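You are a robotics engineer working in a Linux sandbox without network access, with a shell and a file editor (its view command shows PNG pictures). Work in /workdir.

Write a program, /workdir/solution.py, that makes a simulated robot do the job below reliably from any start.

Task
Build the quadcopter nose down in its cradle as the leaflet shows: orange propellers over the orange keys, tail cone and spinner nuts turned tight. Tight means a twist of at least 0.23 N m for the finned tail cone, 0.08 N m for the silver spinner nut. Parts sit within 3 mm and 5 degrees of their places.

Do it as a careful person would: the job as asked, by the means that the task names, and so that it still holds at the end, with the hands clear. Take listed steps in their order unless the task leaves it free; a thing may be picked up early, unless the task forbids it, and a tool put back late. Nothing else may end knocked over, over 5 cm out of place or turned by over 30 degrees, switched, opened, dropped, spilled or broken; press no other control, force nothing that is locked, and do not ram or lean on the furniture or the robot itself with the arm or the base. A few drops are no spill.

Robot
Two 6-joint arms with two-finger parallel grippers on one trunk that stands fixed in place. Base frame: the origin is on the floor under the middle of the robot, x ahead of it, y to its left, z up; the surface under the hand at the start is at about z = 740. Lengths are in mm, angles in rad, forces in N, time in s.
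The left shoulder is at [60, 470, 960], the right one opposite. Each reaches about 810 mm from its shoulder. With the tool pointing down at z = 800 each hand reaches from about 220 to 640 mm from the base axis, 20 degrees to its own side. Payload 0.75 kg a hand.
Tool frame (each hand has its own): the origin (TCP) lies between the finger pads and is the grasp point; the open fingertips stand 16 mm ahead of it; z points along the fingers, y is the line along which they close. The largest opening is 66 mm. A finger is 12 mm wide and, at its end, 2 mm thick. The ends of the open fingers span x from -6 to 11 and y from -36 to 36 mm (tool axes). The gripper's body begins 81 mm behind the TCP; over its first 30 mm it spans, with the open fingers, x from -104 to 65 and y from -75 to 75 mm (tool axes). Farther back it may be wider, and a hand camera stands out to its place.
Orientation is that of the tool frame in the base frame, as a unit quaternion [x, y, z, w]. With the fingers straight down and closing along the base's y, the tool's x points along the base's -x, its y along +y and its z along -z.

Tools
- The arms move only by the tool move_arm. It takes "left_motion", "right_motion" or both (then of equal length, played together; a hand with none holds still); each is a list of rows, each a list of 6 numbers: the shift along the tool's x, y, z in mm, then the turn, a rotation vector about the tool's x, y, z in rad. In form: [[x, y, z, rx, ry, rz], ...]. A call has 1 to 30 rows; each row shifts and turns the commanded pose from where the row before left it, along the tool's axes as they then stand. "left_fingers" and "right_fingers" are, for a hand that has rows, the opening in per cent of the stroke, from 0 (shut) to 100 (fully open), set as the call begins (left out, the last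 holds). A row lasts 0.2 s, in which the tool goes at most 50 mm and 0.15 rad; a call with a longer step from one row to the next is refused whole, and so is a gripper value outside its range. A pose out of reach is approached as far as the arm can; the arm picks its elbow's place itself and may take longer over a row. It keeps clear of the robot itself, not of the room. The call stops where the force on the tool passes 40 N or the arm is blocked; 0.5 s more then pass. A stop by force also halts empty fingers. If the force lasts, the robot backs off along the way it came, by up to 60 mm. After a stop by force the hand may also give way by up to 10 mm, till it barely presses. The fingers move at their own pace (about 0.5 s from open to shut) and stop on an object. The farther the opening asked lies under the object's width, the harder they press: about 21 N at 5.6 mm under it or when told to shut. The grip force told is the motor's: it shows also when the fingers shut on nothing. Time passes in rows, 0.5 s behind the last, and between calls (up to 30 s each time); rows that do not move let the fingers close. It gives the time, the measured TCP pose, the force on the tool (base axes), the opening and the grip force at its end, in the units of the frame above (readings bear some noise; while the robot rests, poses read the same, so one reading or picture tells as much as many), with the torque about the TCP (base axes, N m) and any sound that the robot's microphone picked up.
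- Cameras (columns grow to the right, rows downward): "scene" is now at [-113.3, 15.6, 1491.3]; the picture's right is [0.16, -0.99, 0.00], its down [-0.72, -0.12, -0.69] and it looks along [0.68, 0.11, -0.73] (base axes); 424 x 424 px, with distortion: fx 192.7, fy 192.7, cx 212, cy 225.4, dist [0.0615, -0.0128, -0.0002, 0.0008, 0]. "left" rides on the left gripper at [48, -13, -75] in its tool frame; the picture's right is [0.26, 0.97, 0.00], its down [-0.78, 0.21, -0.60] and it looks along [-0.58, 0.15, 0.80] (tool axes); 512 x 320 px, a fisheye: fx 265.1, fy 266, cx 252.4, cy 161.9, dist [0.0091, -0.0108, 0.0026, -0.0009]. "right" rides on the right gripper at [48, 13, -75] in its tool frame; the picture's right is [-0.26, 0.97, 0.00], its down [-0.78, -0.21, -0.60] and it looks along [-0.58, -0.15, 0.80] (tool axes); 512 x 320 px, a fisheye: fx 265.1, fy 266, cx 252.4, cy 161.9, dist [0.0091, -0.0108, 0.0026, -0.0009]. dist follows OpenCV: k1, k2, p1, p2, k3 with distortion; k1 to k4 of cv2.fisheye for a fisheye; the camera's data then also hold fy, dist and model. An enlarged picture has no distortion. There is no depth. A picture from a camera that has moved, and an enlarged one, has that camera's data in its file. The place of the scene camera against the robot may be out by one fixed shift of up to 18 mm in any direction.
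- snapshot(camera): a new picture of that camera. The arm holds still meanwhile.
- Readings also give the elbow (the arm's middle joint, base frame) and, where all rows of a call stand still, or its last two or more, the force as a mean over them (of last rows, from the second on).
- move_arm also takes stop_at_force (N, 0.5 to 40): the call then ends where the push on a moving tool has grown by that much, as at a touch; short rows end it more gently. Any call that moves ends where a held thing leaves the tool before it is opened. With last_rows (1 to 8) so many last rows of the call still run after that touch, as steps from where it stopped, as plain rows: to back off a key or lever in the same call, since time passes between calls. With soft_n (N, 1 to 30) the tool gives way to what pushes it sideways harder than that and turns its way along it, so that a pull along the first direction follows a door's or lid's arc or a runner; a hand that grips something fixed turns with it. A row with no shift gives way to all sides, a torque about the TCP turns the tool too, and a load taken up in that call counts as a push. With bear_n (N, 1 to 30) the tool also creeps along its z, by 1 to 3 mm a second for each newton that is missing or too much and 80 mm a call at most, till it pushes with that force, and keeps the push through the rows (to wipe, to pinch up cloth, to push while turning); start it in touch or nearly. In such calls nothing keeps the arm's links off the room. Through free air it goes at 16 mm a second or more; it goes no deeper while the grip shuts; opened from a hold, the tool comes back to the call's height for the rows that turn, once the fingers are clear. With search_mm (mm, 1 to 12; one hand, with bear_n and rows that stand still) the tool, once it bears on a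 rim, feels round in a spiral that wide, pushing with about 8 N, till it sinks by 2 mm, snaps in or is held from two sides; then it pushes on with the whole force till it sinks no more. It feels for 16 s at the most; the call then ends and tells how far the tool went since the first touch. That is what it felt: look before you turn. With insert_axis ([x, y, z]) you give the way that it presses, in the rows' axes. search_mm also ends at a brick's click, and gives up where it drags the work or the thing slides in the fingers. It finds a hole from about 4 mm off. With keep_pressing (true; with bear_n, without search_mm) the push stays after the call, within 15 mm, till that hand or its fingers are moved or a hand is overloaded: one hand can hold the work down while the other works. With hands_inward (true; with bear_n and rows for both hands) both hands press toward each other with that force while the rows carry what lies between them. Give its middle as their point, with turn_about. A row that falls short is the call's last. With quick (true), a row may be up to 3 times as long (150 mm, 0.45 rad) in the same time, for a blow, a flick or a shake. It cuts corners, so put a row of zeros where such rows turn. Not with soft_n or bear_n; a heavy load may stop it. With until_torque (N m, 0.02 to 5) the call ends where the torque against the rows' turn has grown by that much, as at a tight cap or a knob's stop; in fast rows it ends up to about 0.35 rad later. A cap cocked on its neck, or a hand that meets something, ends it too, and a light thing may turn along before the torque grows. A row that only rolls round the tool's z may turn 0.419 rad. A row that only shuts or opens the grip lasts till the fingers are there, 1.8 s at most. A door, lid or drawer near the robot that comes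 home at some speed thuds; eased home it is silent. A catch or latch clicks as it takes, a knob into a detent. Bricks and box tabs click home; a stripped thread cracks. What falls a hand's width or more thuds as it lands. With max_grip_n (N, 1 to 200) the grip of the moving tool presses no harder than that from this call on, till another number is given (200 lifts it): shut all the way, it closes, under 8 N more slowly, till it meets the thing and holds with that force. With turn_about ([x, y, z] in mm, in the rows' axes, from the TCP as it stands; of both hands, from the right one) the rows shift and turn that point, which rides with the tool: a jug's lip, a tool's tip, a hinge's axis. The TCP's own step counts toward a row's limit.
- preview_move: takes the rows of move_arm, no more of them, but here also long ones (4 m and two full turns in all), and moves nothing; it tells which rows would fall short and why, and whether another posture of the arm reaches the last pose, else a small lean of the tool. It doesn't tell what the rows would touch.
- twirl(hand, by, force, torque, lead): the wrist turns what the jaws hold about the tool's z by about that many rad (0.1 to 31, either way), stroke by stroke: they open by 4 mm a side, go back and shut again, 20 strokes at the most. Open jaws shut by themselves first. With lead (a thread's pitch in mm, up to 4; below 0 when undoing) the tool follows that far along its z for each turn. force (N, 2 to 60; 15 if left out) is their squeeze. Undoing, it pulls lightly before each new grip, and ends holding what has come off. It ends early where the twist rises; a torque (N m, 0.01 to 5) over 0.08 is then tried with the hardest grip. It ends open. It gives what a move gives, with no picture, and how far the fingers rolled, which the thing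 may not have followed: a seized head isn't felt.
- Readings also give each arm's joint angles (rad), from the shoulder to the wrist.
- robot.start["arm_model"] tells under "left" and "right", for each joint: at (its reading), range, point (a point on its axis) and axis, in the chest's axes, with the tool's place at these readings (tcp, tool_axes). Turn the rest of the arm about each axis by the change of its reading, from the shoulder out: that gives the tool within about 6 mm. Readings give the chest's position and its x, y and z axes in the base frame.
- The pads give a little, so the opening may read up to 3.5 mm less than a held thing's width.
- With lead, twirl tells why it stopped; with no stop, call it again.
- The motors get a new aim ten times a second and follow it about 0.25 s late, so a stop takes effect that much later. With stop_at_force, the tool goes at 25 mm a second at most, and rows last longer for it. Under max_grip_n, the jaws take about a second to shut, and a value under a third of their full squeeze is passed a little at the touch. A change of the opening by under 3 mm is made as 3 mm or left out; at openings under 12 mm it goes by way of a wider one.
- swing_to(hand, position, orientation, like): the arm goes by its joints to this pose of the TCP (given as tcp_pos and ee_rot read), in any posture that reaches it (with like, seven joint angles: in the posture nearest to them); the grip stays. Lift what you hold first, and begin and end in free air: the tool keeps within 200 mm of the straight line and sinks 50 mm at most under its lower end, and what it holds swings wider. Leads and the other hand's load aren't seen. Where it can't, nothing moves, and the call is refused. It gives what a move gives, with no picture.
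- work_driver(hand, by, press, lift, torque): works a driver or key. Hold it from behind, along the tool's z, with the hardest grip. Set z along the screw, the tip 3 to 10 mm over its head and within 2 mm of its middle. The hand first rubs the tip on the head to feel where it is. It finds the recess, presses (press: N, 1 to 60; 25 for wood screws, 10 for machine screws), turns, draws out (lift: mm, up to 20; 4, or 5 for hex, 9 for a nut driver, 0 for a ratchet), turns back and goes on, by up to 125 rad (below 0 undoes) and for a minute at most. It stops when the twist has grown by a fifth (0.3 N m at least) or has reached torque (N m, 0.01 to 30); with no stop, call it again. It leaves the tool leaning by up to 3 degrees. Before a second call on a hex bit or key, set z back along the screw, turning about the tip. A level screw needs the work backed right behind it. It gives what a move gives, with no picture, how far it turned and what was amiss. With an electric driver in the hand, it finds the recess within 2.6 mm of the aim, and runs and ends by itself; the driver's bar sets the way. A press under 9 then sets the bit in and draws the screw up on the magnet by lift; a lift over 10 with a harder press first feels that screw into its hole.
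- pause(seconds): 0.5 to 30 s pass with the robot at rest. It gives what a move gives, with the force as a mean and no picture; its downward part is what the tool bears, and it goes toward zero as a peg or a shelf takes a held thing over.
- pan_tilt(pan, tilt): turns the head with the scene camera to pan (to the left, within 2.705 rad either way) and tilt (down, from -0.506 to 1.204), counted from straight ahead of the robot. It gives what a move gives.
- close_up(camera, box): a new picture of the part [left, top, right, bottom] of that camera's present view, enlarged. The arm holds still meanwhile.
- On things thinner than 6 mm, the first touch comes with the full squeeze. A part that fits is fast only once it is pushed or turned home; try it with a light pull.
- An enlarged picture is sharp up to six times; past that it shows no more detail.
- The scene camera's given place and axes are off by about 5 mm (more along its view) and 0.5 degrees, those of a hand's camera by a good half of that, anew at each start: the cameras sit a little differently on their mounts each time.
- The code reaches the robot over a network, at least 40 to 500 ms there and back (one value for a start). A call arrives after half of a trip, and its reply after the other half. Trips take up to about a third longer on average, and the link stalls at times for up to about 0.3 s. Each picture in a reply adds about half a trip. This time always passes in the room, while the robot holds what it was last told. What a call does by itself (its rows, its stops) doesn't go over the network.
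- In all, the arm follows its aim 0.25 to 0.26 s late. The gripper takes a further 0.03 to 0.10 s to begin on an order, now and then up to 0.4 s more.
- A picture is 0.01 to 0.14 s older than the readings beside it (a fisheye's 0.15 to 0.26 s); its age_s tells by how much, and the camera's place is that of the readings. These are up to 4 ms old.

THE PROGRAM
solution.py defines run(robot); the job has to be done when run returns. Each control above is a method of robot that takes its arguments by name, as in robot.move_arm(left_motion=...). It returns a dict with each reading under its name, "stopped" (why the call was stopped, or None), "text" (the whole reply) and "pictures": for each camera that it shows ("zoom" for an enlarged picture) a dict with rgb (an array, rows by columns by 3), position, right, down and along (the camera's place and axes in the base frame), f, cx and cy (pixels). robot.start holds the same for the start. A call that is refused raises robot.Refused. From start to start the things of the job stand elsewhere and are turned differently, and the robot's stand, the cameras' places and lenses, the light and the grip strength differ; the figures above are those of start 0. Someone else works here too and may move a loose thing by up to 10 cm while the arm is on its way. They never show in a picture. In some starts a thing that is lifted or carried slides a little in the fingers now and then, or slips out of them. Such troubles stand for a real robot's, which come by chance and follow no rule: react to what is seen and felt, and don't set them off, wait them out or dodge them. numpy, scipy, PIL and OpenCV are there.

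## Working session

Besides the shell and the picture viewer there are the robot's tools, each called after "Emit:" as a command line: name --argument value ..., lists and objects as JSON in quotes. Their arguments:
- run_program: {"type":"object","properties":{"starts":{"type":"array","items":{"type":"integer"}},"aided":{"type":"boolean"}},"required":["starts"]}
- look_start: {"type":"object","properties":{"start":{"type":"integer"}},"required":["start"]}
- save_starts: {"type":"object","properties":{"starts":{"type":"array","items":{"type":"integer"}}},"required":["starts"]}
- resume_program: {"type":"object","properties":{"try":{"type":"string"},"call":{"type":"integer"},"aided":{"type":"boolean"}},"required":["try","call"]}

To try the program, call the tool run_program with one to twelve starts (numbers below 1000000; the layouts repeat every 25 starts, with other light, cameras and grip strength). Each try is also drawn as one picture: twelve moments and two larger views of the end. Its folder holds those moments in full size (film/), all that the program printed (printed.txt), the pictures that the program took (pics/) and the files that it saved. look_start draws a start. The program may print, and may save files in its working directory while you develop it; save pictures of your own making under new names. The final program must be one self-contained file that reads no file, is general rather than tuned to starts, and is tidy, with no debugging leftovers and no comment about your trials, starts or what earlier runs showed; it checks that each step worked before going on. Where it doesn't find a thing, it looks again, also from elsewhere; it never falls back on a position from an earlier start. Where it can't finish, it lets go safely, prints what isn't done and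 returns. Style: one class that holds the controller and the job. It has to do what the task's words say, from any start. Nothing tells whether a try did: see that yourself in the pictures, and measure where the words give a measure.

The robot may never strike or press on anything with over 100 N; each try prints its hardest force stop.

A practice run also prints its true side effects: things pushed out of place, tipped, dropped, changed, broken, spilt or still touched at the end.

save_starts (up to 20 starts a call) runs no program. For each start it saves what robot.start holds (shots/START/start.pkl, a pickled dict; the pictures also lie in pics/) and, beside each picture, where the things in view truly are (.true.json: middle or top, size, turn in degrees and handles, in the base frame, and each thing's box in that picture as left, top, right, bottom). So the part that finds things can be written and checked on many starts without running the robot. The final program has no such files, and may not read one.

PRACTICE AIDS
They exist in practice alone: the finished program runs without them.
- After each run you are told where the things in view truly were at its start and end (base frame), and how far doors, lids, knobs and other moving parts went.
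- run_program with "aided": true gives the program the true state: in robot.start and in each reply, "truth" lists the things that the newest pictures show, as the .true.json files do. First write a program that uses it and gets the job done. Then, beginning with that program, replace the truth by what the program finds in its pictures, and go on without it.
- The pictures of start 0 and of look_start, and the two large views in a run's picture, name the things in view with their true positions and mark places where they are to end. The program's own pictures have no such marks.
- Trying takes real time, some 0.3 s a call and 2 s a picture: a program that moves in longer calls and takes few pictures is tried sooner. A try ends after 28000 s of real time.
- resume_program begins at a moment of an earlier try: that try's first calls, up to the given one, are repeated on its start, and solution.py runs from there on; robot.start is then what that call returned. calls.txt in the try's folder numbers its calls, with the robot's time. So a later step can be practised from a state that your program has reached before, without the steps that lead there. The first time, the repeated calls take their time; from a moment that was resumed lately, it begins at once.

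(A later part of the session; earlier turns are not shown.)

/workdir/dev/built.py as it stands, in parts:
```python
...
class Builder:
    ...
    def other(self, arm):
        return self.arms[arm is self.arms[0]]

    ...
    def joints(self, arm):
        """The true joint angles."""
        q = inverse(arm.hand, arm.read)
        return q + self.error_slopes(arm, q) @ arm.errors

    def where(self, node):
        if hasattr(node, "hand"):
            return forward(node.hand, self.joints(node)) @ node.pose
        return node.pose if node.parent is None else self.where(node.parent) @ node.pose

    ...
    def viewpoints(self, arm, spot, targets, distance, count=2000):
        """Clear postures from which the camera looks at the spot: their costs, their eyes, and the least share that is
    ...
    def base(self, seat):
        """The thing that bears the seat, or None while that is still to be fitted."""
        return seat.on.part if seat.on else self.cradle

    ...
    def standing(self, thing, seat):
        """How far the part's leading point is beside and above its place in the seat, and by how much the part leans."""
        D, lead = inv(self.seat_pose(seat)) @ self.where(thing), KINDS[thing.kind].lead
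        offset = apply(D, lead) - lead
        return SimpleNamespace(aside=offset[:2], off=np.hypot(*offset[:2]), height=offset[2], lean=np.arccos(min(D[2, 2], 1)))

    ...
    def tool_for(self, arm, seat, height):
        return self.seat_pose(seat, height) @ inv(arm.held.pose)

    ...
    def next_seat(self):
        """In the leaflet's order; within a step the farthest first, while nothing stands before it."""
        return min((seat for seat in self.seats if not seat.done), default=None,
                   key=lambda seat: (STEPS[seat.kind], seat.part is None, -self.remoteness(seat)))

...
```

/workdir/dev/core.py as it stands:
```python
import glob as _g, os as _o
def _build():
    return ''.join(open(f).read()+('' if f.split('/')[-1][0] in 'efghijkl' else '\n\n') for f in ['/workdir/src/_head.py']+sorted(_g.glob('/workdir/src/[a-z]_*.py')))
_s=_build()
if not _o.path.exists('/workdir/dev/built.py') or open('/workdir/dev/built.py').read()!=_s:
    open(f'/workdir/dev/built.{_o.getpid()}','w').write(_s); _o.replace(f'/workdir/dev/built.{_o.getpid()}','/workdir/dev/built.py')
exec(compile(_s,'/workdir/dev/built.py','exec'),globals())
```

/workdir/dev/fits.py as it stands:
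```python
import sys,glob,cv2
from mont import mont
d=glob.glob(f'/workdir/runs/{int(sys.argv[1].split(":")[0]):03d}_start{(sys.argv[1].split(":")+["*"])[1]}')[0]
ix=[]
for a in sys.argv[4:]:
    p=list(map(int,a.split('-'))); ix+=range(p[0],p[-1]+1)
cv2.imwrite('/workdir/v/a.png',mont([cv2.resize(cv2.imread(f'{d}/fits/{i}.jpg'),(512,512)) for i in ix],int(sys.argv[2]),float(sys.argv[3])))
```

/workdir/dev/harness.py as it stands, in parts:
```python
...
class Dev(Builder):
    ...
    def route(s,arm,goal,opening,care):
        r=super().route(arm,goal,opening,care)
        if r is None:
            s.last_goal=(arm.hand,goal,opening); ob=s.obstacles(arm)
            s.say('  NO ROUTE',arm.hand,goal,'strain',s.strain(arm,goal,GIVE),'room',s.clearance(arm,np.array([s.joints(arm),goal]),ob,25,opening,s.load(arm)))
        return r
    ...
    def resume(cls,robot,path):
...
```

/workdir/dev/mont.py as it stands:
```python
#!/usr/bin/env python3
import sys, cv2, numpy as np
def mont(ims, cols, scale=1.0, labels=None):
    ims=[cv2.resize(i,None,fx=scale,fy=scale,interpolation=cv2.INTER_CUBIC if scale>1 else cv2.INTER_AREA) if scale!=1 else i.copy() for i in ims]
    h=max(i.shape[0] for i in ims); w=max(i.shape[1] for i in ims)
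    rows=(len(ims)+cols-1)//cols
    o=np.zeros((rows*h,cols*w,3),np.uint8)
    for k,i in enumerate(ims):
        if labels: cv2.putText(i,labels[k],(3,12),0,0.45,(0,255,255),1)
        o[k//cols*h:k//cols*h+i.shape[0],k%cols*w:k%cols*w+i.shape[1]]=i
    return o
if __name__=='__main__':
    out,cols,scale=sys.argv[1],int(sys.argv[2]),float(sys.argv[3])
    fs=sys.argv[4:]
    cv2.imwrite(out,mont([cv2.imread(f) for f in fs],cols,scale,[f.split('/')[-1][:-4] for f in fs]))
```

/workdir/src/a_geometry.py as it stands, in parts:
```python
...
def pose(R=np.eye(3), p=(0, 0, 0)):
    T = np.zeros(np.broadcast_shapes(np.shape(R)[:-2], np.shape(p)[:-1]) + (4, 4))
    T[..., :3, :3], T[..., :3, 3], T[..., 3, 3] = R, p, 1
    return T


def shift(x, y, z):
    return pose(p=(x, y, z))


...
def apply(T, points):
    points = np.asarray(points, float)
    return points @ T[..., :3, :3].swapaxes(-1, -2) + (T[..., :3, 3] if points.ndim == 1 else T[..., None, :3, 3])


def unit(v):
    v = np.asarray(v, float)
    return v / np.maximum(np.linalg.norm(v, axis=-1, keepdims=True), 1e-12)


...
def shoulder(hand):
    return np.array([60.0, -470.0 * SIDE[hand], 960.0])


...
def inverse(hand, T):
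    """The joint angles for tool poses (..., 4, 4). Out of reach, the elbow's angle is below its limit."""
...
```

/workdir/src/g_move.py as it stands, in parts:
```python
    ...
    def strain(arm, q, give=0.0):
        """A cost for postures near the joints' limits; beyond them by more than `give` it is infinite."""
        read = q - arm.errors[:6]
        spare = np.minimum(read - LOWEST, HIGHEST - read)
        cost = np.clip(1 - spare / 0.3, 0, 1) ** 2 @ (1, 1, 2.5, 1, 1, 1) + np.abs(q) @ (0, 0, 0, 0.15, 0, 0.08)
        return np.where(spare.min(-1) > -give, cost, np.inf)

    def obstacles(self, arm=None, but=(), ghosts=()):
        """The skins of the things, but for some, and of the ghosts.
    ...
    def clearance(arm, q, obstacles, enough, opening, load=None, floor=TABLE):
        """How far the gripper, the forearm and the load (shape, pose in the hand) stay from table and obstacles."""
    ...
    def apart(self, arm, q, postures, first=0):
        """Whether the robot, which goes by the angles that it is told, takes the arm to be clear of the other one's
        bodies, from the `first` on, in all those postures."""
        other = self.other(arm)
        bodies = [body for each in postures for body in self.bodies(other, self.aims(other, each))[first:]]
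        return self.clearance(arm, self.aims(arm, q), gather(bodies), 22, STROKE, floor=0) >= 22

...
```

View /workdir/v/a.png

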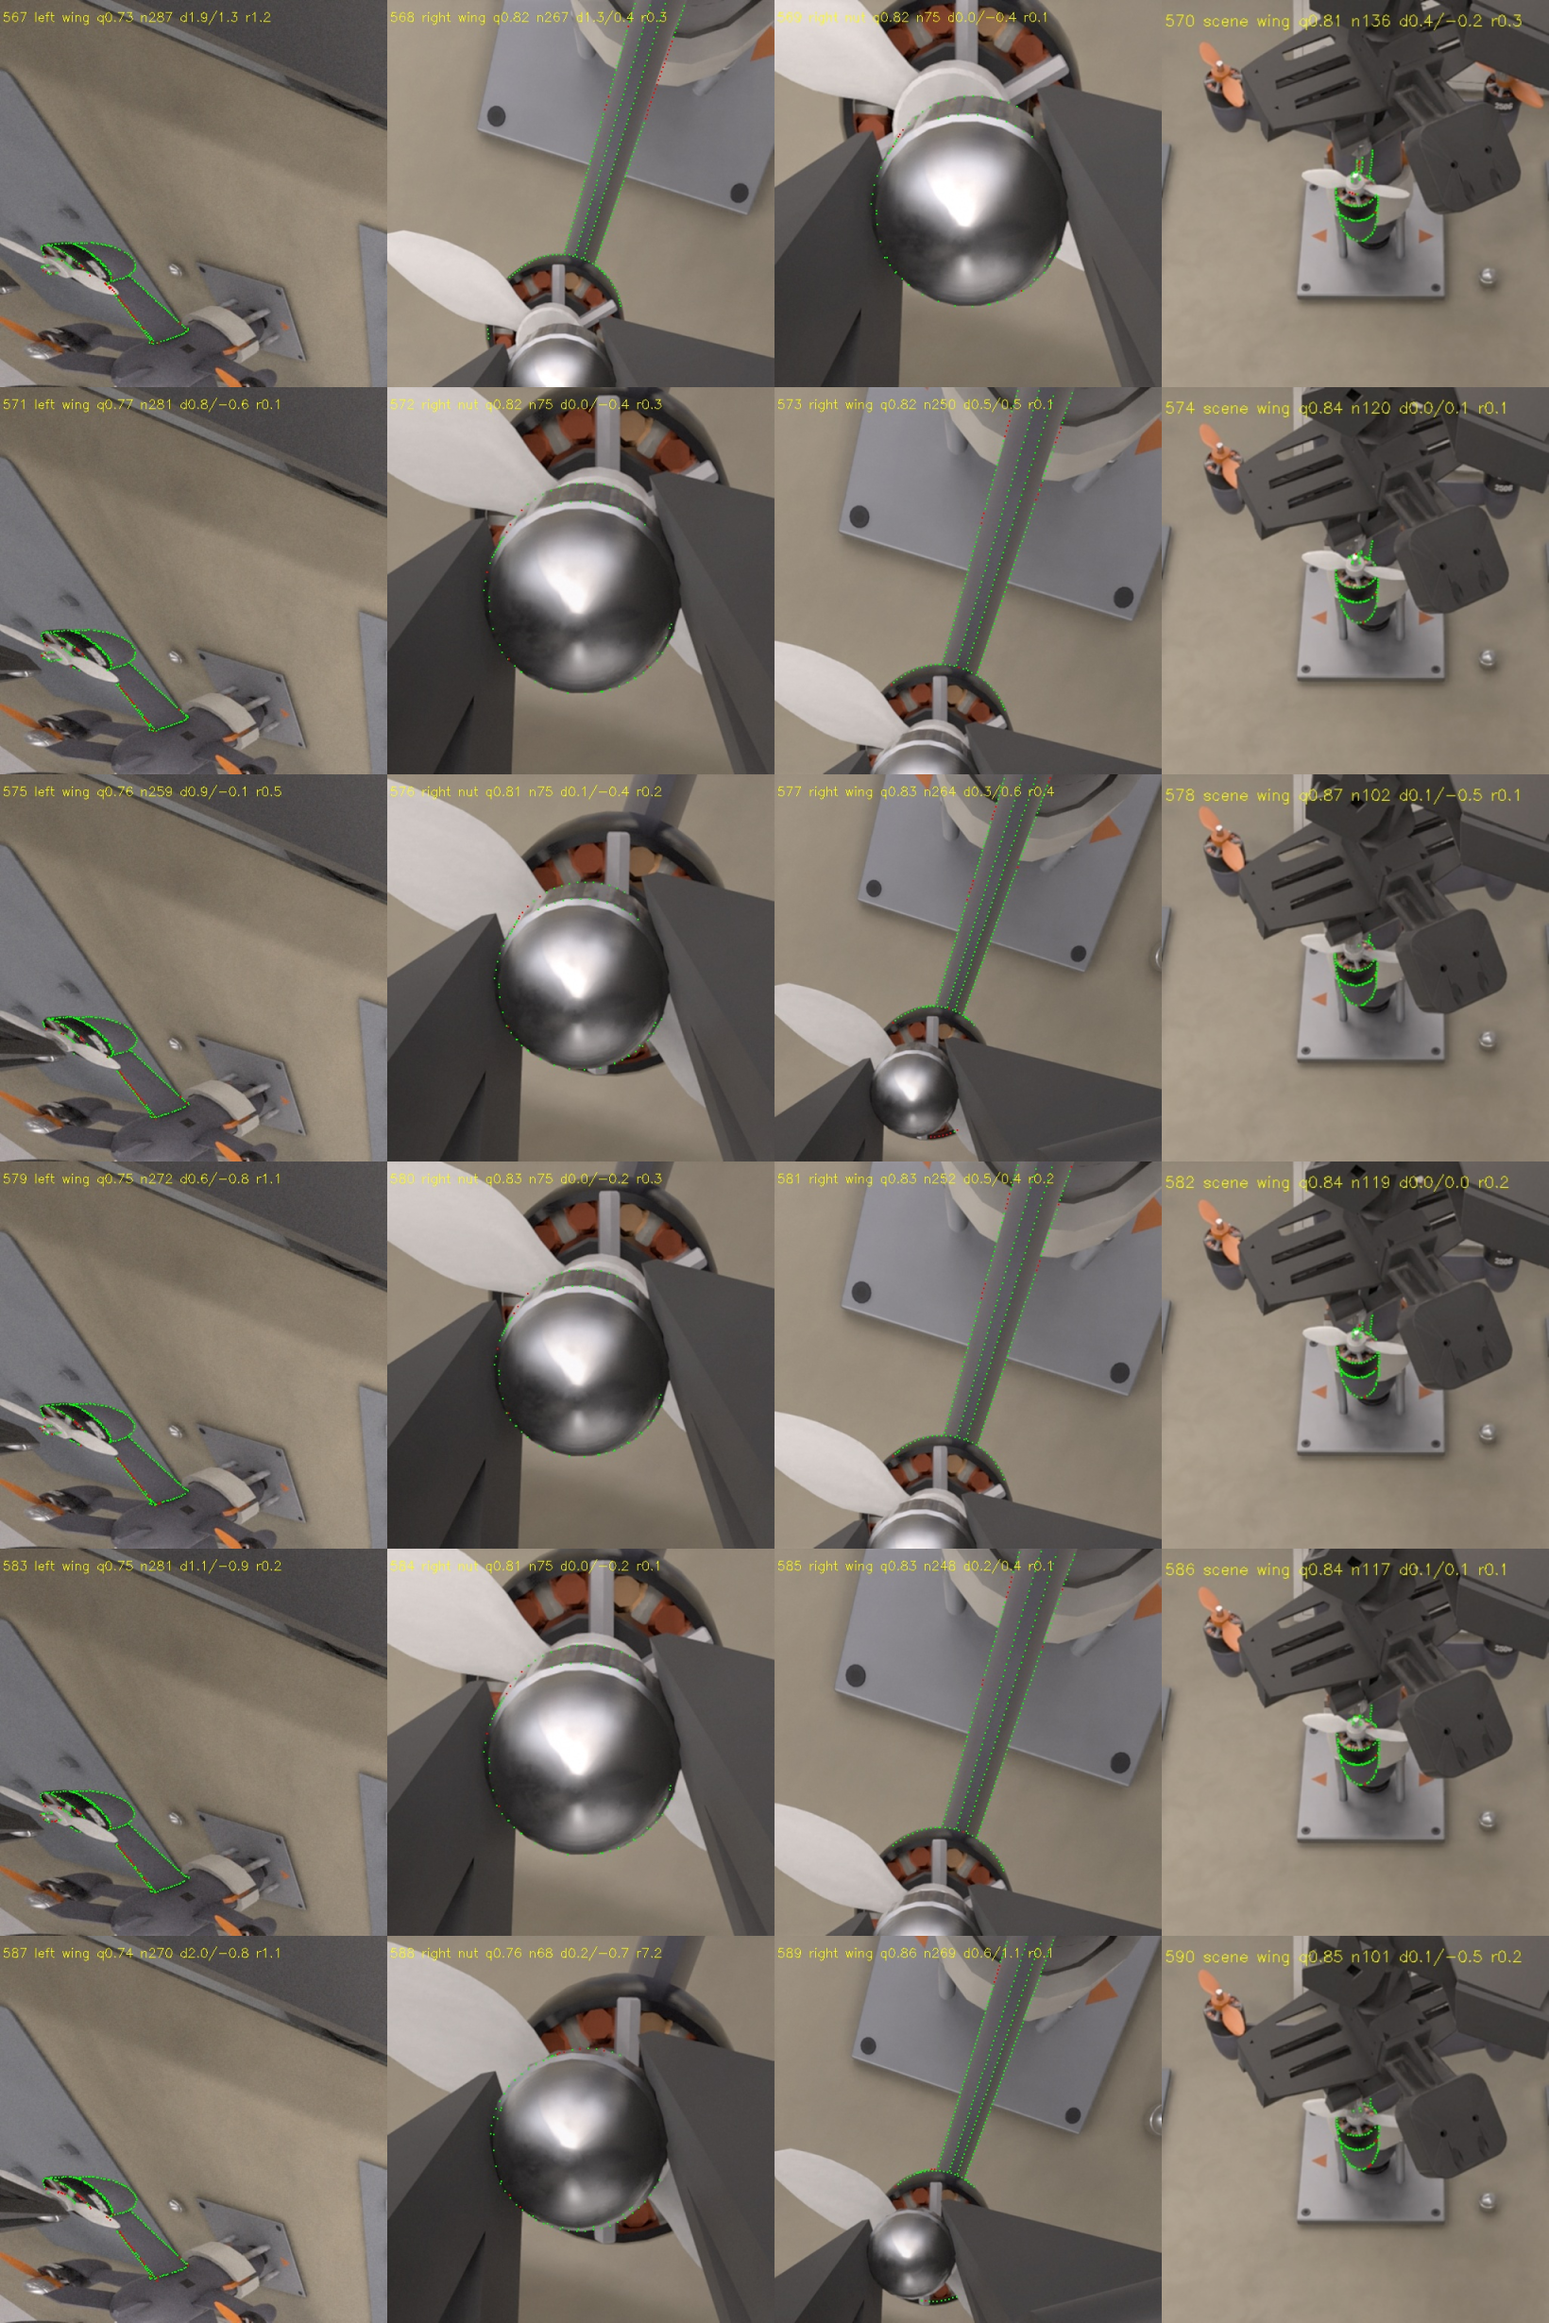

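```bash
cd /workdir; grep -v -e "stroke" -e "mark"  runs/050_start17/log.txt | awk '/c1489\]/{p=1} p' | grep -v " scan " | cut -c1-330 | sed -n '1,8p;30,120p'; grep -n "^14[89][0-9]\b" runs/050_start17/calls.txt | cut -c1-200; cd dev; python3 fits.py 50:17 5 0.6 682-690 714-725 
```

```text
[1928s cpu137 c1489]   fit 689 scene wing q0.80 n58 d0.6/0.6 r0.4
[1928s cpu137 c1489] SETBACK RuntimeError('the nut does not go in') enter:2306 < fit:2347 < install:2706 < install:81 < advance:2786
[1928s cpu137 c1489] CHECKPOINT t6 469 MB
[1930s cpu137 c1490]    TEXT stops so far: 8, the hardest at 63 N | stopped in row 5 (right hand): the held thing left the tool; the commanded pose is now the measured one
[1931s cpu137 c1491]    TEXT stops so far: 8, the hardest at 63 N
[1932s cpu137 c1492]    TEXT stops so far: 8, the hardest at 63 N
[1939s cpu137 c1493]    TEXT stops so far: 8, the hardest at 63 N
[1940s cpu137 c1494]    TEXT stops so far: 8, the hardest at 63 N
[2037s cpu158 c1574]    TEXT stops so far: 8, the hardest at 63 N
[2041s cpu159 c1577]    TEXT stops so far: 8, the hardest at 63 N
[2045s cpu160 c1582]    TEXT stops so far: 8, the hardest at 63 N
[2045s cpu160 c1586] SEAT 6 nut [340.73  43.06 950.9 ]
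[2051s cpu161 c1587]    TEXT stops so far: 8, the hardest at 63 N
[2051s cpu161 c1588]   fit 714 right nut q0.75 n111 d1.1/0.2 r0.7
[2051s cpu161 c1588] pick_for nut [2.44 1.26] [0.01 0.07] [3.54 1.79]
[2058s cpu161 c1589]    TEXT stops so far: 8, the hardest at 63 N
[2061s cpu161 c1590]    TEXT stops so far: 8, the hardest at 63 N
[2061s cpu161 c1591]   fit 715 right nut q0.92 n74 d0.5/-0.2 r1.7
[2062s cpu161 c1592]    TEXT stops so far: 8, the hardest at 63 N
[2062s cpu161 c1593]   fit 716 right nut q0.90 n76 d0.3/0.0 r1.0
[2063s cpu161 c1594]    TEXT stops so far: 8, the hardest at 63 N
[2064s cpu161 c1595]    TEXT stops so far: 8, the hardest at 63 N
[2065s cpu161 c1596]    TEXT stops so far: 8, the hardest at 63 N
[2065s cpu161 c1596] grip nut width 16 14.8 [ 0.16 -0.14  0.59  0.05  0.14  0.28]
[2067s cpu161 c1597]    TEXT stops so far: 8, the hardest at 63 N
[2067s cpu162 c1598]   fit 717 right nut q0.83 n74 d1.5/-0.2 r1.3
[2067s cpu162 c1598] fetch right 0.36963419789650537 False
[2073s cpu162 c1599]    TEXT stops so far: 8, the hardest at 63 N
[2073s cpu162 c1600]   fit 718 right nut q0.82 n73 d0.0/-0.4 r0.9
[2073s cpu162 c1601]   fit 719 right wing q0.67 n52 d5.5/-0.1 r4.5
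[2073s cpu162 c1602]   fit 720 right nut q0.79 n74 d0.1/-0.2 r0.3
[2073s cpu162 c1603]   fit 721 scene wing q0.73 n137 d1.3/0.1 r0.4
[2073s cpu162 c1604] lined nut [-2.44 -7.82 30.44] rot [1.67 0.12 5.  ] [-4.5, -5.4, -1.8] 14.8
[2076s cpu162 c1605]    TEXT stops so far: 8, the hardest at 63 N
[2076s cpu162 c1606]   fit 722 right nut q0.77 n72 d0.0/-0.2 r0.2
[2076s cpu162 c1609]   fit 723 scene wing q0.76 n117 d0.9/-1.5 r0.7
[2079s cpu162 c1610]    TEXT stops so far: 8, the hardest at 63 N
[2079s cpu162 c1610]    land nut [-0.38  2.3  18.72] rot [ 0.02 -0.94  0.38] [4.0, 5.7, 5.3] 14.8
[2080s cpu162 c1611]    TEXT stops so far: 8, the hardest at 63 N
[2081s cpu162 c1612]    TEXT stops so far: 8, the hardest at 63 N
[2081s cpu162 c1612]    land nut [ 0.41  3.14 18.69] rot [ 0.35 -0.59  0.11] [2.2, 5.5, 6.0] 14.4
[2082s cpu162 c1613]    TEXT stops so far: 8, the hardest at 63 N
[2083s cpu162 c1614]    TEXT stops so far: 8, the hardest at 63 N
[2083s cpu162 c1614]    land nut [-0.64  2.64 18.24] rot [ 0.7  -0.61  0.09] [2.5, 4.7, 4.5] 14.4
[2084s cpu162 c1615]    TEXT stops so far: 8, the hardest at 63 N
[2086s cpu162 c1616]    TEXT stops so far: 8, the hardest at 63 N
[2086s cpu162 c1616]    land nut [-0.37  3.32 17.94] rot [ 0.41 -0.48  0.3 ] [2.0, 4.6, 6.3] 14.4
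[2087s cpu162 c1617]    TEXT stops so far: 8, the hardest at 63 N
[2088s cpu162 c1618]    TEXT stops so far: 8, the hardest at 63 N
[2088s cpu162 c1618]    lower left 14.8 lag 10.7
[2088s cpu163 c1619]   fit 724 right nut q0.79 n67 d0.1/-0.4 r0.5
[2088s cpu163 c1621]   fit 725 scene wing q0.75 n119 d4.1/0.1 r2.9
[2088s cpu163 c1621] sunk nut [ 0.08 -0.91 20.76] rot [ 2.82 -0.6   2.68] [-0.9, 2.5, 10.1] 14.4
[2090s cpu163 c1622]    TEXT stops so far: 8, the hardest at 63 N
[2090s cpu163 c1623]   fit 726 right nut q0.77 n67 d0.1/-0.2 r0.2
[2090s cpu163 c1624]   fit 727 right wing q0.85 n26 d2.0/-0.6 r1.8
[2090s cpu163 c1626]   fit 728 scene wing q0.77 n114 d0.6/-0.6 r0.5
[2092s cpu163 c1627]    TEXT stops so far: 8, the hardest at 63 N
[2092s cpu163 c1628]   fit 729 right nut q0.77 n66 d0.1/-0.1 r0.2
[2092s cpu163 c1631]   fit 730 scene wing q0.41 n113 d0.5/0.6 r0.3
[2094s cpu163 c1632]    TEXT stops so far: 8, the hardest at 63 N
[2094s cpu163 c1632]    land nut [ 2.12 -0.27 20.56] rot [ 0.04 -0.76 -0.29] [2.8, 4.1, 9.1] 14.4
[2095s cpu163 c1633]    TEXT stops so far: 8, the hardest at 63 N
[2097s cpu163 c1634]    TEXT stops so far: 8, the hardest at 63 N
[2097s cpu163 c1634]    land nut [ 0.72  0.01 19.92] rot [ 0.26 -0.75 -0.05] [3.1, 3.4, 9.5] 14.4
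[2098s cpu163 c1635]    TEXT stops so far: 8, the hardest at 63 N
[2099s cpu163 c1636]    TEXT stops so far: 8, the hardest at 63 N
[2099s cpu163 c1636]    lower left 15.4 lag 9.3
[2099s cpu163 c1637]   fit 731 right nut q0.80 n73 d0.9/-0.7 r5.6
[2099s cpu164 c1638]   fit 732 right wing q0.81 n30 d3.9/0.5 r3.0
[2099s cpu164 c1640]   fit 733 scene wing q0.80 n118 d1.1/-0.6 r0.2
[2099s cpu164 c1640] sunk nut [-0.03 -4.34 21.38] rot [ 7.64 -3.07  3.65] [1.5, 1.3, 12.2] 14.1
[2101s cpu164 c1641]    TEXT stops so far: 8, the hardest at 63 N
[2101s cpu164 c1642]   fit 734 right nut q0.80 n75 d0.0/0.1 r0.4
[2101s cpu164 c1643]   fit 735 right wing q0.84 n28 d1.7/0.1 r1.6
[2101s cpu164 c1645]   fit 736 scene wing q0.82 n115 d0.2/-0.4 r0.8
[2105s cpu164 c1646]    TEXT stops so far: 8, the hardest at 63 N
[2105s cpu164 c1647]   fit 737 right nut q0.70 n74 d0.0/-0.1 r0.2
[2105s cpu164 c1648]   fit 738 right wing q0.30 n31 d0.4/0.2 r0.3
[2105s cpu164 c1650]   fit 739 scene wing q0.41 n116 d0.5/0.1 r0.3
[2107s cpu164 c1651]    TEXT stops so far: 8, the hardest at 63 N
[2107s cpu164 c1651]    land nut [ 1.82 -2.89 20.92] rot [ 0.14 -1.06 -0.19] [1.6, 2.0, 10.5] 14.1
[2108s cpu164 c1652]    TEXT stops so far: 8, the hardest at 63 N
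[2110s cpu164 c1653]    TEXT stops so far: 8, the hardest at 63 N
[2110s cpu164 c1653]    land nut [ 1.94 -2.4  20.93] rot [ 0.11 -0.85 -0.1 ] [2.4, 0.2, 11.6] 14.1
[2111s cpu164 c1654]    TEXT stops so far: 8, the hardest at 63 N
[2112s cpu164 c1655]    TEXT stops so far: 8, the hardest at 63 N
[2112s cpu164 c1655]    land nut [ 2.03 -2.13 20.64] rot [ 0.38 -0.85 -0.49] [2.7, 1.1, 12.0] 14.1
[2113s cpu164 c1656]    TEXT stops so far: 8, the hardest at 63 N
[2114s cpu164 c1657]    TEXT stops so far: 8, the hardest at 63 N
[2114s cpu164 c1657]    land nut [ 2.32 -1.56 20.69] rot [ 0.12 -0.85 -0.11] [-0.7, -4.7, 11.5] 14.1
[2116s cpu164 c1658]    TEXT stops so far: 8, the hardest at 63 N
[2117s cpu164 c1659]    TEXT stops so far: 8, the hardest at 63 N
[2117s cpu164 c1659]    lower left 17.7 lag 10.7
[2117s cpu164 c1660]   fit 740 right nut q0.71 n75 d0.1/-0.1 r0.4
[2117s cpu165 c1661]   fit 741 right wing q0.90 n31 d2.0/-0.3 r2.0
[2117s cpu165 c1663]   fit 742 scene wing q0.81 n121 d0.7/-0.3 r0.5
[2117s cpu165 c1663] sunk nut [ 2.52 -2.69 21.56] rot [ 1.11 -1.58  1.64] [1.3, -1.0, 18.8] 14.1
[2119s cpu165 c1664]    TEXT stops so far: 8, the hardest at 63 N
1480:1480 1925.5 s move_arm
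1481:1481 1925.6 s close_up
1482:1482 1925.8 s close_up
1483:1483 1926.0 s close_up
1484:1484 1926.3 s close_up
1485:1485 1927.8 s move_arm
1486:1486 1927.8 s close_up
1487:1487 1928.1 s close_up
1488:1488 1928.3 s close_up
1489:1489 1928.6 s close_up
1490:1490 1930.2 s move_arm
1491:1491 1931.1 s swing_to
1492:1492 1932.1 s move_arm
1493:1493 1938.7 s move_arm
1494:1494 1940.3 s move_arm
1495:1495 1940.4 s close_up
1496:1496 1940.6 s close_up
1497:1497 1940.8 s close_up
1498:1498 1940.9 s close_up
1499:1499 1941.1 s close_up
```

View /workdir/v/a.png

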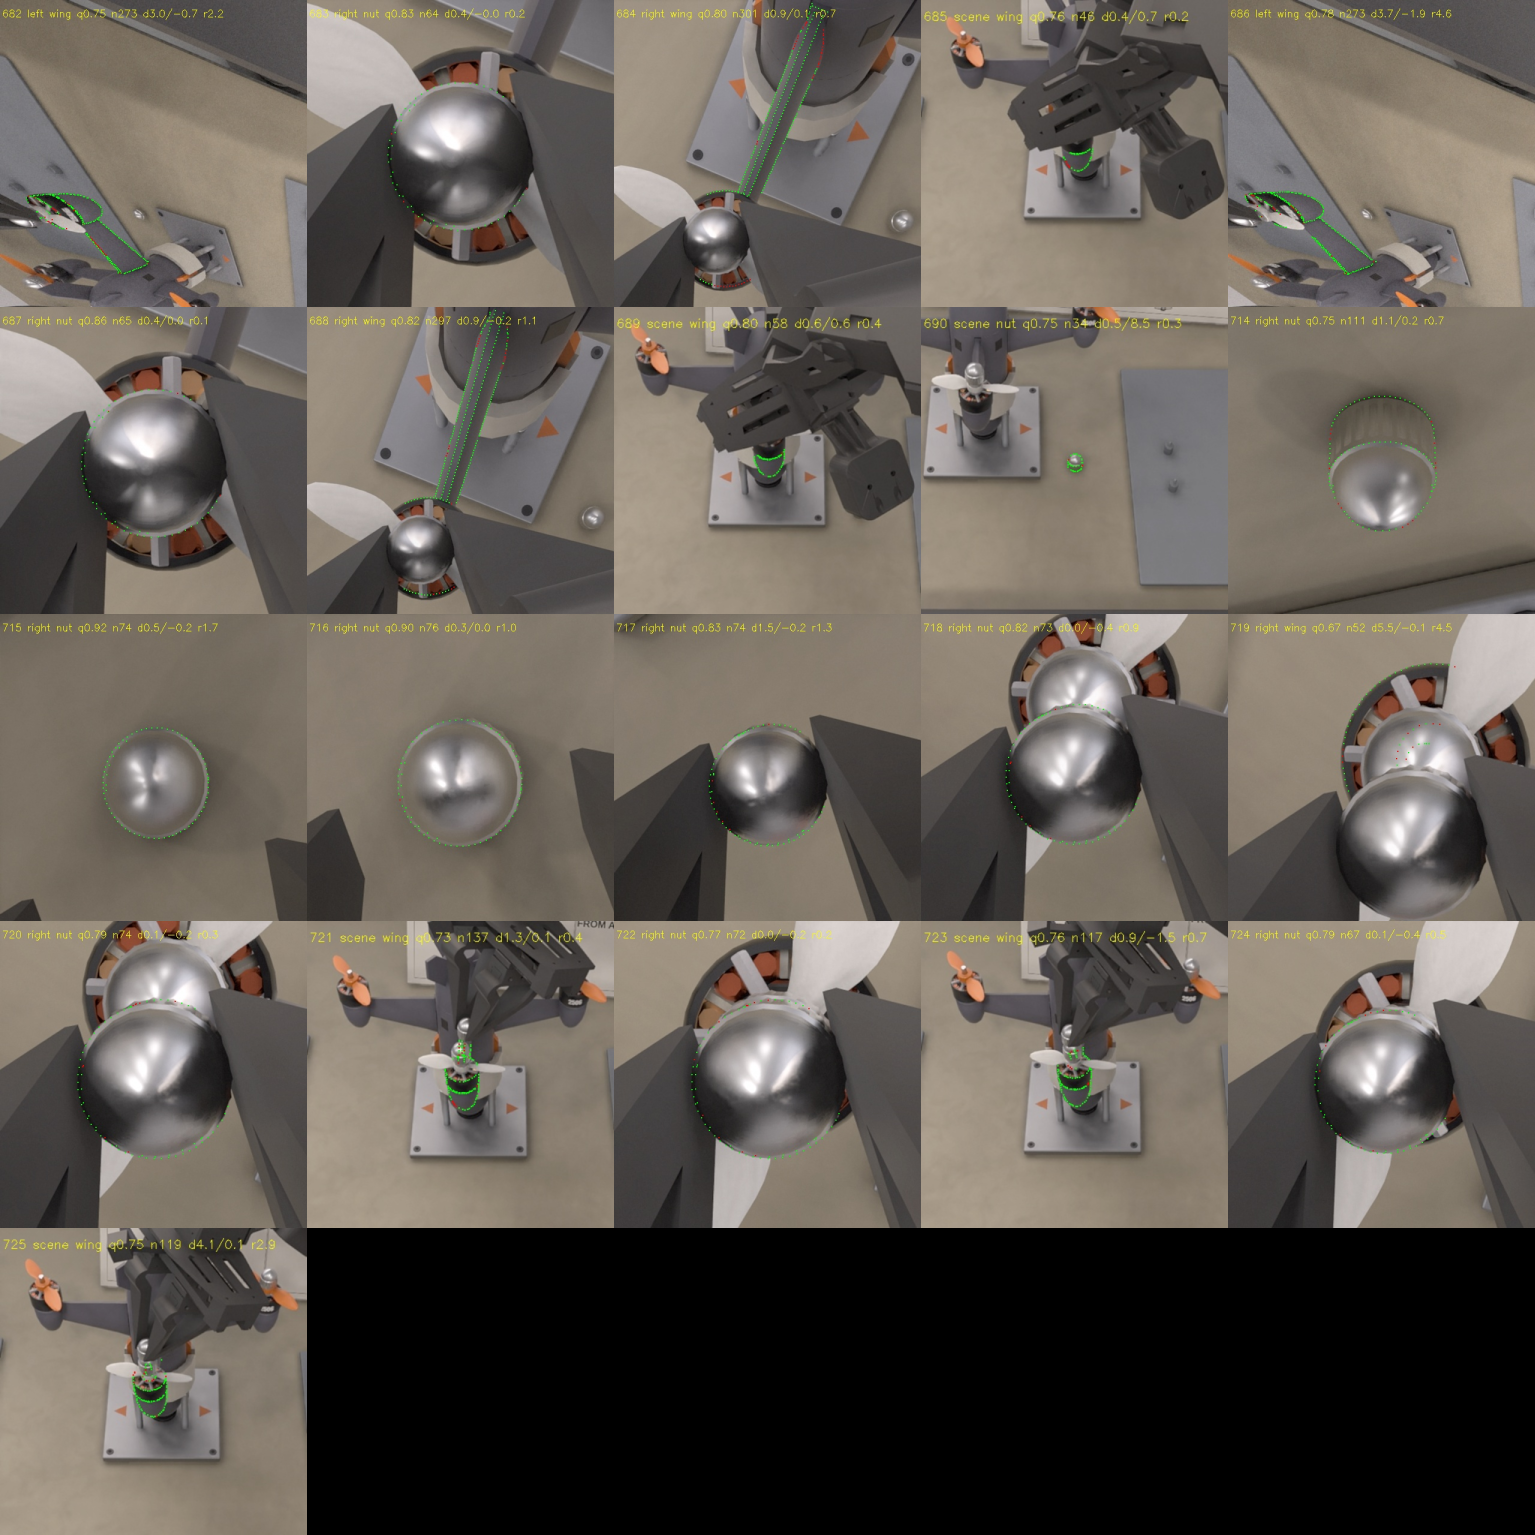

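```bash
cd /workdir; cat dev/t51.py; cat dev/t50.py; sed -n 150,260p src/f_zfind.py; grep -n "nut\b\|\"nut\"" src/c_zkinds.py | head -20
```

```text
from harness import *
for n in sys.argv[2:]:
  b=Dev.resume(None,f'/workdir/runs/{sys.argv[1]}/ck_{n}.pkl'); b.setbacks=0
  for arm in b.arms:
    q=b.joints(arm); T=b.where(arm); print(n,arm.hand,'q',q,'tcp',T[:3,3],'z',T[:3,2],'x',T[:3,0],'open',arm.opening,'strain',b.strain(arm,q))
    near=[]
    for t in b.things:
      for name,body in zip(('fing','palm','fore','upper'),b.bodies(arm)):
        c=room(body[0],body[1][None],gather([(t.shape,b.where(t))]),20)[0]
        if c<20: near.append(f'{name}-{t.kind[:6]} {c:.1f}')
    for name,body in zip(('fing','palm','fore','upper'),b.bodies(arm)):
        c=room(body[0],body[1][None],gather(b.bodies(b.other(arm))),40)[0]
        if c<40: near.append(f'{name}-other {c:.1f}')
    print('    ',near)
from harness import *
b=Dev.resume(None,'/workdir/runs/050_start18/ck_t5.pkl'); b.setbacks=0
arm=[a for a in b.arms if a.held][0]; th=arm.held; seat=b.next_seat()
g=inv(th.pose); print(arm.hand,'grasp',g, 'tip',apply(g,[(PAD_X,0,16),(PAD_X-4.9,0,16),(PAD_X+4.9,0,16)]), arm.grip_width)
later=b.spin_costs(th,seat); final=b.seat_costs(th,seat,later); print(final.min(1),np.isfinite(final).sum(1))
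G=grasps_of(th.kind)
for s in (0,1):
  for i in np.flatnonzero(np.isfinite(final[s])): print(s,i,G.poses[0,i,:3,2],G.poses[0,i,:3,3],final[s,i].round(1))
r=b.relay(th,final,b.obstacles(but=[th])); print(len(r.places),np.sort(r.onward)[:10], np.isfinite(r.costs).sum(1))
for up in (0,1,2,3,5):
  c=b.hold_costs(arm,shift(0,0,up)@r.places@g,round(arm.grip_width),LIFT,b.obstacles(but=[th]),1); print(up,np.isfinite(c).sum(),np.sort(c+r.onward)[:4])
    def nearest_arm(self, spot):
        return min(self.arms, key=lambda arm: np.linalg.norm(spot - shoulder(arm.hand)))

    def make_way(self, arm, spot):
        if arm.held is None and np.linalg.norm(self.where(arm)[:3, 3] - spot) < 380:
            self.park(arm)

    def view(self, spot, targets, distance, unlike=(), dip=0.55):
        """Brings a hand's camera to see the targets, with the other arm out of the way. Gives its arm, or None."""
        first = self.nearest_arm(spot)
        for arm in (first, self.other(first)):
            self.make_way(self.other(arm), spot)
            if arm.held is None and self.watch([arm], spot, targets, distance, unlike, dip):
                return arm
        return None

    def make_sure(self, thing):
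        """Looks at a part from near by, and at the doubtful ones round it. A part that does not fit is sought anew."""
        spot, rays = self.middle(thing), []
        for _ in range(2):
            arm = self.view(spot, [thing], 130 + min(thing.shape.radius, 70), rays, 0.75)
            if arm is None:
                break
            rays.append(unit(spot - self.where(arm.camera)[:3, 3]))
            for each in sorted(self.lying(), key=lambda each: np.linalg.norm(self.middle(each) - spot)):
                if not each.sure and np.linalg.norm(self.middle(each) - self.where(arm.camera)[:3, 3]) < 300 or each is thing:
                    fit = self.look(arm.camera, each, slack=spread(3, 8), least=0.58)
                    each.sure = bool(fit) and fit.quality > 0.66 and fit.count > 70
                    if each.sure:
                        each.doubts = 0
                        self.weigh_down(each)
            if thing.sure:
                return
            thing.doubts += 1
            self.things.remove(thing)
            for reach in (25 + 1.5 * thing.shape.radius, 130 + thing.shape.radius) * (thing.doubts < 6):
                count = len(self.things)
                self.scan_round(arm, spot, reach)
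                for anew in (each for each in self.things[count:] if each.kind == thing.kind):
                    anew.doubts, anew.sure = thing.doubts, thing.doubts == 4
                    if np.linalg.norm(self.middle(anew) - spot) > 15:
                        anew.sure = False
                        self.duds.append((thing.kind, spot))
                    return
            self.things.append(thing)
        self.things.remove(thing)
        self.duds.append((thing.kind, spot))

    def take_stock(self):
        """Makes sure of all parts, and looks for missing ones: first where one was lost and where the scene camera is blind."""
        spots = self.ground(table_spots(20, 760)) + 8 * Z
        spots = spots[self.on_table(spots)]
        for thing in self.things:
            spots = spots[distances(thing.shape, apply(inv(self.where(thing)), spots), 5) > 3.5 * (thing.kind == "leaflet")]
        far = np.linalg.norm(spots - self.middle(self.cradle), axis=1)
        odds = (1.1 - self.visible(self.scene, spots)) * np.exp(-(far / 450) ** 2)
        if self.hint is not None:
            odds += np.exp(-(np.linalg.norm(spots[:, :2] - self.hint[:2], axis=1) / 110) ** 2)
        for _ in range(16):
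            for _ in range(40):
                if doubtful := [thing for thing in self.lying() if not thing.sure]:
                    self.make_sure(max(doubtful, key=lambda thing: self.middle(thing)[1]))
            if not any(map(self.missing, PARTS)):
                return
            near = cdist(spots, spots) < 100
            best = (near @ odds).argmax()
            targets = self.rng.choice(spots, 25, p=near[best] * odds / (near[best] @ odds))
            arm = self.view(targets.mean(0), [targets], 250, dip=0.92)
            odds[near[best]] *= 0.6
            if arm:
                self.scan_round(arm, spots[best], 170)
                odds[self.visible(arm.camera, spots) & (np.abs(spots - spots[best]) < 140).all(1)] *= 0.1
        self.duds = []

    def calibrate(self, arm):
        """Learns the errors of the arm's readings from views of the cradle."""
        rays, found = [], 0
        for _ in range(12):
            spot = self.middle(self.cradle)
            if self.watch([arm], spot, [self.cradle], 200 if found else 300, rays[-3:]):
                rays.append(unit(spot - self.where(arm.camera)[:3, 3]))
                found += bool(self.look(arm.camera, self.cradle, least=0.6))
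            if found == 5:
                return self.park(arm)
        raise Setback(f"the {arm.hand} camera does not see the cradle")

    def turn_head(self):
        """Points the scene camera a little elsewhere."""
        before = told_pose(self.scene.lens)
        self.call("pan_tilt", pan=self.rng.uniform(-0.2, 0.2), tilt=self.rng.uniform(0.75, 0.95))
        self.scene.lens = self.robot.snapshot(camera="scene")["pictures"]["scene"]
        self.scene.pose = self.scene.pose @ inv(before) @ told_pose(self.scene.lens)
        self.loosen(self.scene, spread(4, 0.4))

    def get_ready(self):
        for arm in self.arms:
            self.anchor(arm, lost=True)
        self.scan_table()
        for _ in range(3):
            if any(map(self.missing, ("cradle", "leaflet", "rack", "tray"))):
                self.turn_head()
                self.scan_table()
        if self.cradle is None:
            raise Setback("the cradle is not found")
        for arm in self.arms:
            self.calibrate(arm)
        self.cradle.fitted = True
        self.take_stock()
        for thing in self.lying():
            if "propeller" in thing.kind and thing.pose[2, 3] > TABLE + 12:
                self.add_thing("post", pose(p=thing.pose[:3, 3]), spread(1, 0.1))
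102:    "nut": kind(
114:# Ways to hold a nut for turning, in degrees: the tool's tilt and, where the room is scant, by how much it rocks and rolls
120:NUT_SLACK = 0.15      # by so much the shutting fingers may turn the nut back, onto its flats
127:         "nut": (4, "shiny", 0.08)}
130:         "nut": 8}      # as on the leaflet
```

```bash
cd /workdir; grep -h "sunk nut" runs/0[45][09]_*/log.txt | awk '{ $1="";$2="";$3=""; print }' | tr -d '[]' | awk '{printf "%s %s %s | ", $3,$4,$5; if (NR%6==0) print ""}' | head -40; echo; for d in runs/0[45][09]_*; do echo $d $(grep -c "sunk nut" $d/log.txt) $(awk '/fetch/{f=$5; l=0} /fit .* (left|right) nut/{ if ($6!=f) l=1 } /lined nut/{printf "%s:%d ", f, l}' $d/log.txt); done
```

```text
0.51 -0.18 5.14 | 0.26 -0.03 5.07 | -0.02 -0.33 5.22 | -0.58 -0.66 5.96 | -0.55 -0.72 5.76 | -0.53 -0.74 5.65 | 
3.22 2.75 7.4 | 0.06 -0.16 5.4 | -0.42 0.46 5.16 | -0.5 -0.36 4.9 | -0.17 -0.01 4.95 | 6.19 0.33 7.01 | 
0.37 0.11 5.18 | -0.08 -0.1 5.14 | -0.02 -0.08 5.06 | -0.26 -0.03 4.86 | -0.25 -1.38 4.02 | -0.02 0.72 5.04 | 
-0.14 -0.41 5.25 | 0.6 -0.32 5.5 | 0.74 -0.32 5.47 | -0.13 -0.06 5.16 | 0.13 0.49 5.44 | -0.01 0.45 5.06 | 
0.21 -0.71 4.95 | -0.35 -0.18 5.38 | -0.6 -0.08 4.8 | 0.13 -0.54 5.07 | 0.43 0.15 4.39 | 0.19 -0.14 5.54 | 
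0.06 -0.06 5.18 | 1.52 0.58 5.56 | 1.59 0.84 5.64 | 0.06 -0.39 5.29 | 0.76 0.11 5.09 | -0.42 -0.9 4.85 | 
0.33 -0.34 5.12 | 0.34 0.09 5.5 | 0.25 0.19 5.6 | 0.15 -0.37 4.71 | -0.2 -0.79 3.55 | -0.05 0.17 5.58 | 
-0.06 -0.14 5.1 | -0.11 -0.08 5.17 | -0.05 0.4 5.12 | -0.3 -0.18 5.01 | 0.23 -1.3 5.25 | 0.57 -0.53 4.35 | 
0.51 -0.28 5.1 | -0.49 0.52 4.95 | -1.43 -0.36 5.22 | -0.17 0.21 5.22 | 0.66 -0.16 4.73 | 0.43 -0.12 4.91 | 
0.23 -0.14 5.35 | 0.21 -0.32 5.24 | -0.9 0.85 5.5 | -0.94 0.83 5.48 | 0.01 0.49 5.08 | -0.87 0.74 4.87 | 
-0.1 -0.06 4.83 | -1.75 2.2 7.57 | -2.69 2.29 8.18 | -0.55 3.58 8.71 | -0.48 2.31 8.97 | -0.48 -0.57 6.6 | 
-0.29 -0.41 6.17 | -0.33 -0.93 6.91 | 3.19 2.41 8.79 | -0.29 -0.92 7.02 | -0.3 -0.81 7.03 | 0.08 -0.91 20.76 | 
-0.03 -4.34 21.38 | 2.52 -2.69 21.56 | 3.18 0.11 21.69 | 2.22 1.47 21.76 | -0.92 -0.82 19.99 | -0.55 -0.66 20.56 | 
-1.6 4.58 22.43 | -0.71 -0.75 21.44 | -1.34 -0.34 21.33 | -1.23 -0.68 23.3 | 0.46 0.51 24.69 | -0.42 0.66 22.04 | 
0.12 1.4 21.93 | 0.6 1.4 21.38 | 0.33 2.03 20.71 | 0.1 1.75 20.87 | 1.35 0.22 6.19 | -0.04 -0.07 5.13 | 
0.71 0.5 4.93 | 0.43 -0.19 4.72 | 0.05 -0.3 4.64 | 0.24 -0.19 4.77 | -0.23 0.48 5.35 | -0.05 0.19 5.01 | 
1.21 -0.32 4.85 | -1.49 1.28 4.53 | 
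runs/040_start0 0
runs/049_start13 1 left:1
runs/049_start20 7 left:1 left:1 left:1 right:1
runs/049_start21 5 left:1 right:1 left:1 right:1
runs/049_start23 4 left:1 left:1 left:1 left:0
runs/049_start3 5 right:1 right:1 left:1 right:0 left:1
runs/049_start5 4 right:1 right:0 right:1 right:1
runs/049_start6 5 left:1 left:1 left:1 left:1
runs/049_start7 5 right:1 right:1 right:1 right:1
runs/049_start8 5 left:1 right:1 left:1 left:0
runs/050_start12 5 left:1 right:1 left:1 left:1
runs/050_start13 4 left:1 right:1 left:1 right:1
runs/050_start15 4 right:1 right:1 left:1 right:0
runs/050_start16 5 left:1 right:1 left:1 right:1
runs/050_start17 31 right:1 left:1 right:0 right:0 right:0 left:1
runs/050_start18 0
runs/050_start19 4 left:1 right:0 left:1 right:1
runs/050_start24 4 right:1 right:1 left:1 right:1
runs/050_start46 0
```

```bash
cd /workdir/dev; export OPENBLAS_NUM_THREADS=1; cat > t52.py <<'E'
from harness import *
import time
b=Dev.resume(None,'/workdir/runs/050_start17/ck_t6.pkl'); b.setbacks=0
arm=[a for a in b.arms if a.held][0]; thing=arm.held; seat=b.next_seat(); part=KINDS[seat.kind]; base=b.base(seat); o=b.other(arm)
print(part.stroke,part.drop,part.hover,part.lead, b.standing(thing,seat), b.where(arm), b.where(o)[:3,3])
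arm.way=[inverse(arm.hand,b.tool_for(arm,seat,h)@shift(0,0,-back)) for h in (part.stroke,part.drop-8) for back in (0,45)]
spot=apply(b.where(thing),part.lead)
for k in range(4):
  t=time.time()
  q,cost,eyes,shares=b.viewpoints(o,spot,[thing,base],105+thing.shape.radius)
  s1=b.viewpoints(o,spot,[thing],105+thing.shape.radius)[3]
  rays=unit(spot-eyes); cost=cost+1.5*np.abs(rays[:,2]+0.55)-2.5*np.log(shares+0.01)
  i=np.argsort(cost)[:3]
  print(len(q),shares[i],cost[i],(shares>0.2).sum(),np.sort(s1)[-5:],[b.route(o,q[j],STROKE,1.0) is not None for j in i],time.time()-t)
E
python3 t52.py; grep -n "def landmarks" -A10 ../src/*.py
```

```text
7.1 4.8 20 (0, 0, 0) namespace(aside=array([-0.25, -0.86]), off=np.float64(0.8938736050719883), height=np.float64(7.609792098985849), lean=np.float64(0.03610875092802131)) [[  0.71   0.58   0.39 334.32]
 [  0.52  -0.81   0.26  39.54]
 [  0.47   0.02  -0.88 972.11]
 [  0.     0.     0.     1.  ]] [ 265.24  430.01 1119.79]
0 [] [] 0 [] [] 0.610177755355835
0 [] [] 0 [] [] 0.1413745880126953
1 [0.45] [3.58] 1 [] [True] 0.165557861328125
0 [] [] 0 [] [] 0.14498543739318848
../src/b_shapes.py:123:def landmarks(shape):
../src/b_shapes.py-124-    """About 150 points spread over the shape's edges."""
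../src/b_shapes.py-125-    if not hasattr(shape, "landmarks"):
../src/b_shapes.py-126-        points = shape.points[np.unique(np.floor(shape.points * 9 / shape.radius) @ (1, 1e2, 1e4), return_index=True)[1]]
../src/b_shapes.py-127-        shape.landmarks = points[np.random.default_rng(0).permutation(len(points))[:150]]
../src/b_shapes.py-128-    return shape.landmarks
../src/b_shapes.py-129-
../src/b_shapes.py-130-
../src/b_shapes.py-131-CELL = 12.0
../src/b_shapes.py-132-
../src/b_shapes.py-133-
```

```bash
cd /workdir/dev; export OPENBLAS_NUM_THREADS=1; cat >> t52.py <<'E'
self=b; arm0=arm; arm=o
for distance in (116,160,220):
  count=2000
  rays = unit(self.rng.normal(size=(count, 3)) * (1, 1, 0.8))
  rays[:, 2] = -np.abs(rays[:, 2])
  ranges = distance * np.exp(self.rng.uniform(-0.2, 0.9, count))
  right = unit(np.cross(unit(spot - shoulder(arm.hand)) + 0.6 * self.rng.normal(size=(count, 3)) + Z, rays))
  eyes = spot - rays * ranges[:, None]
  cameras = pose(np.stack([right, np.cross(rays, right), rays], 2) @ rx(self.rng.uniform(-0.38, -0.15, count)), eyes)
  q = inverse(arm.hand, cameras @ inv(arm.mount))
  cost = self.strain(arm, q) + 2 * np.abs(np.log(ranges / distance)) + 0.35 * np.abs(q - self.joints(arm)).max(1)
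  i = np.argsort(cost + self.rng.uniform(0, 1, count))[:np.isfinite(cost).sum()]
  margin = self.margin(arm) + 5
  t=time.time()
  c=self.clearance(arm, q[i], self.obstacles(arm), margin, STROKE) >= margin
  t1=time.time()-t
  a=self.apart(arm, q[i], [self.joints(self.other(arm)), *self.other(arm).way])
  print(distance,margin,len(i),c.sum(),a.sum(),(c&a).sum(),np.flatnonzero(c&a)[:10],ranges[i][c&a][:10],t1,time.time()-t)
  q,cost,eyes,shares=b.viewpoints(o,spot,[thing,base],distance); print('  ',len(q),np.sort(shares)[-5:])
E
python3 t52.py | tail -6
```

```text
116 19.72747628020216 831 201 258 193 [106 338 339 346 352 378 399 400 419 422] [135.56 152.03 198.41 198.96 193.43 240.15 200.05 188.83 215.74 149.  ] 0.2315075397491455 0.4539611339569092
   0 []
160 19.72747628020216 736 353 414 345 [ 96 138 139 143 148 152 153 154 169 173] [161.72 182.49 194.24 222.36 227.67 231.62 178.07 164.77 149.27 221.88] 0.16957497596740723 0.31470656394958496
   12 [0.45 0.5  0.5  0.5  0.5 ]
220 19.72747628020216 601 433 475 429 [ 8 10 12 16 19 20 21 22 23 25] [218.73 239.6  245.59 235.7  247.78 217.71 262.07 211.78 225.08 244.39] 0.1020817756652832 0.18798255920410156
   81 [0.55 0.55 0.6  0.6  0.7 ]
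```

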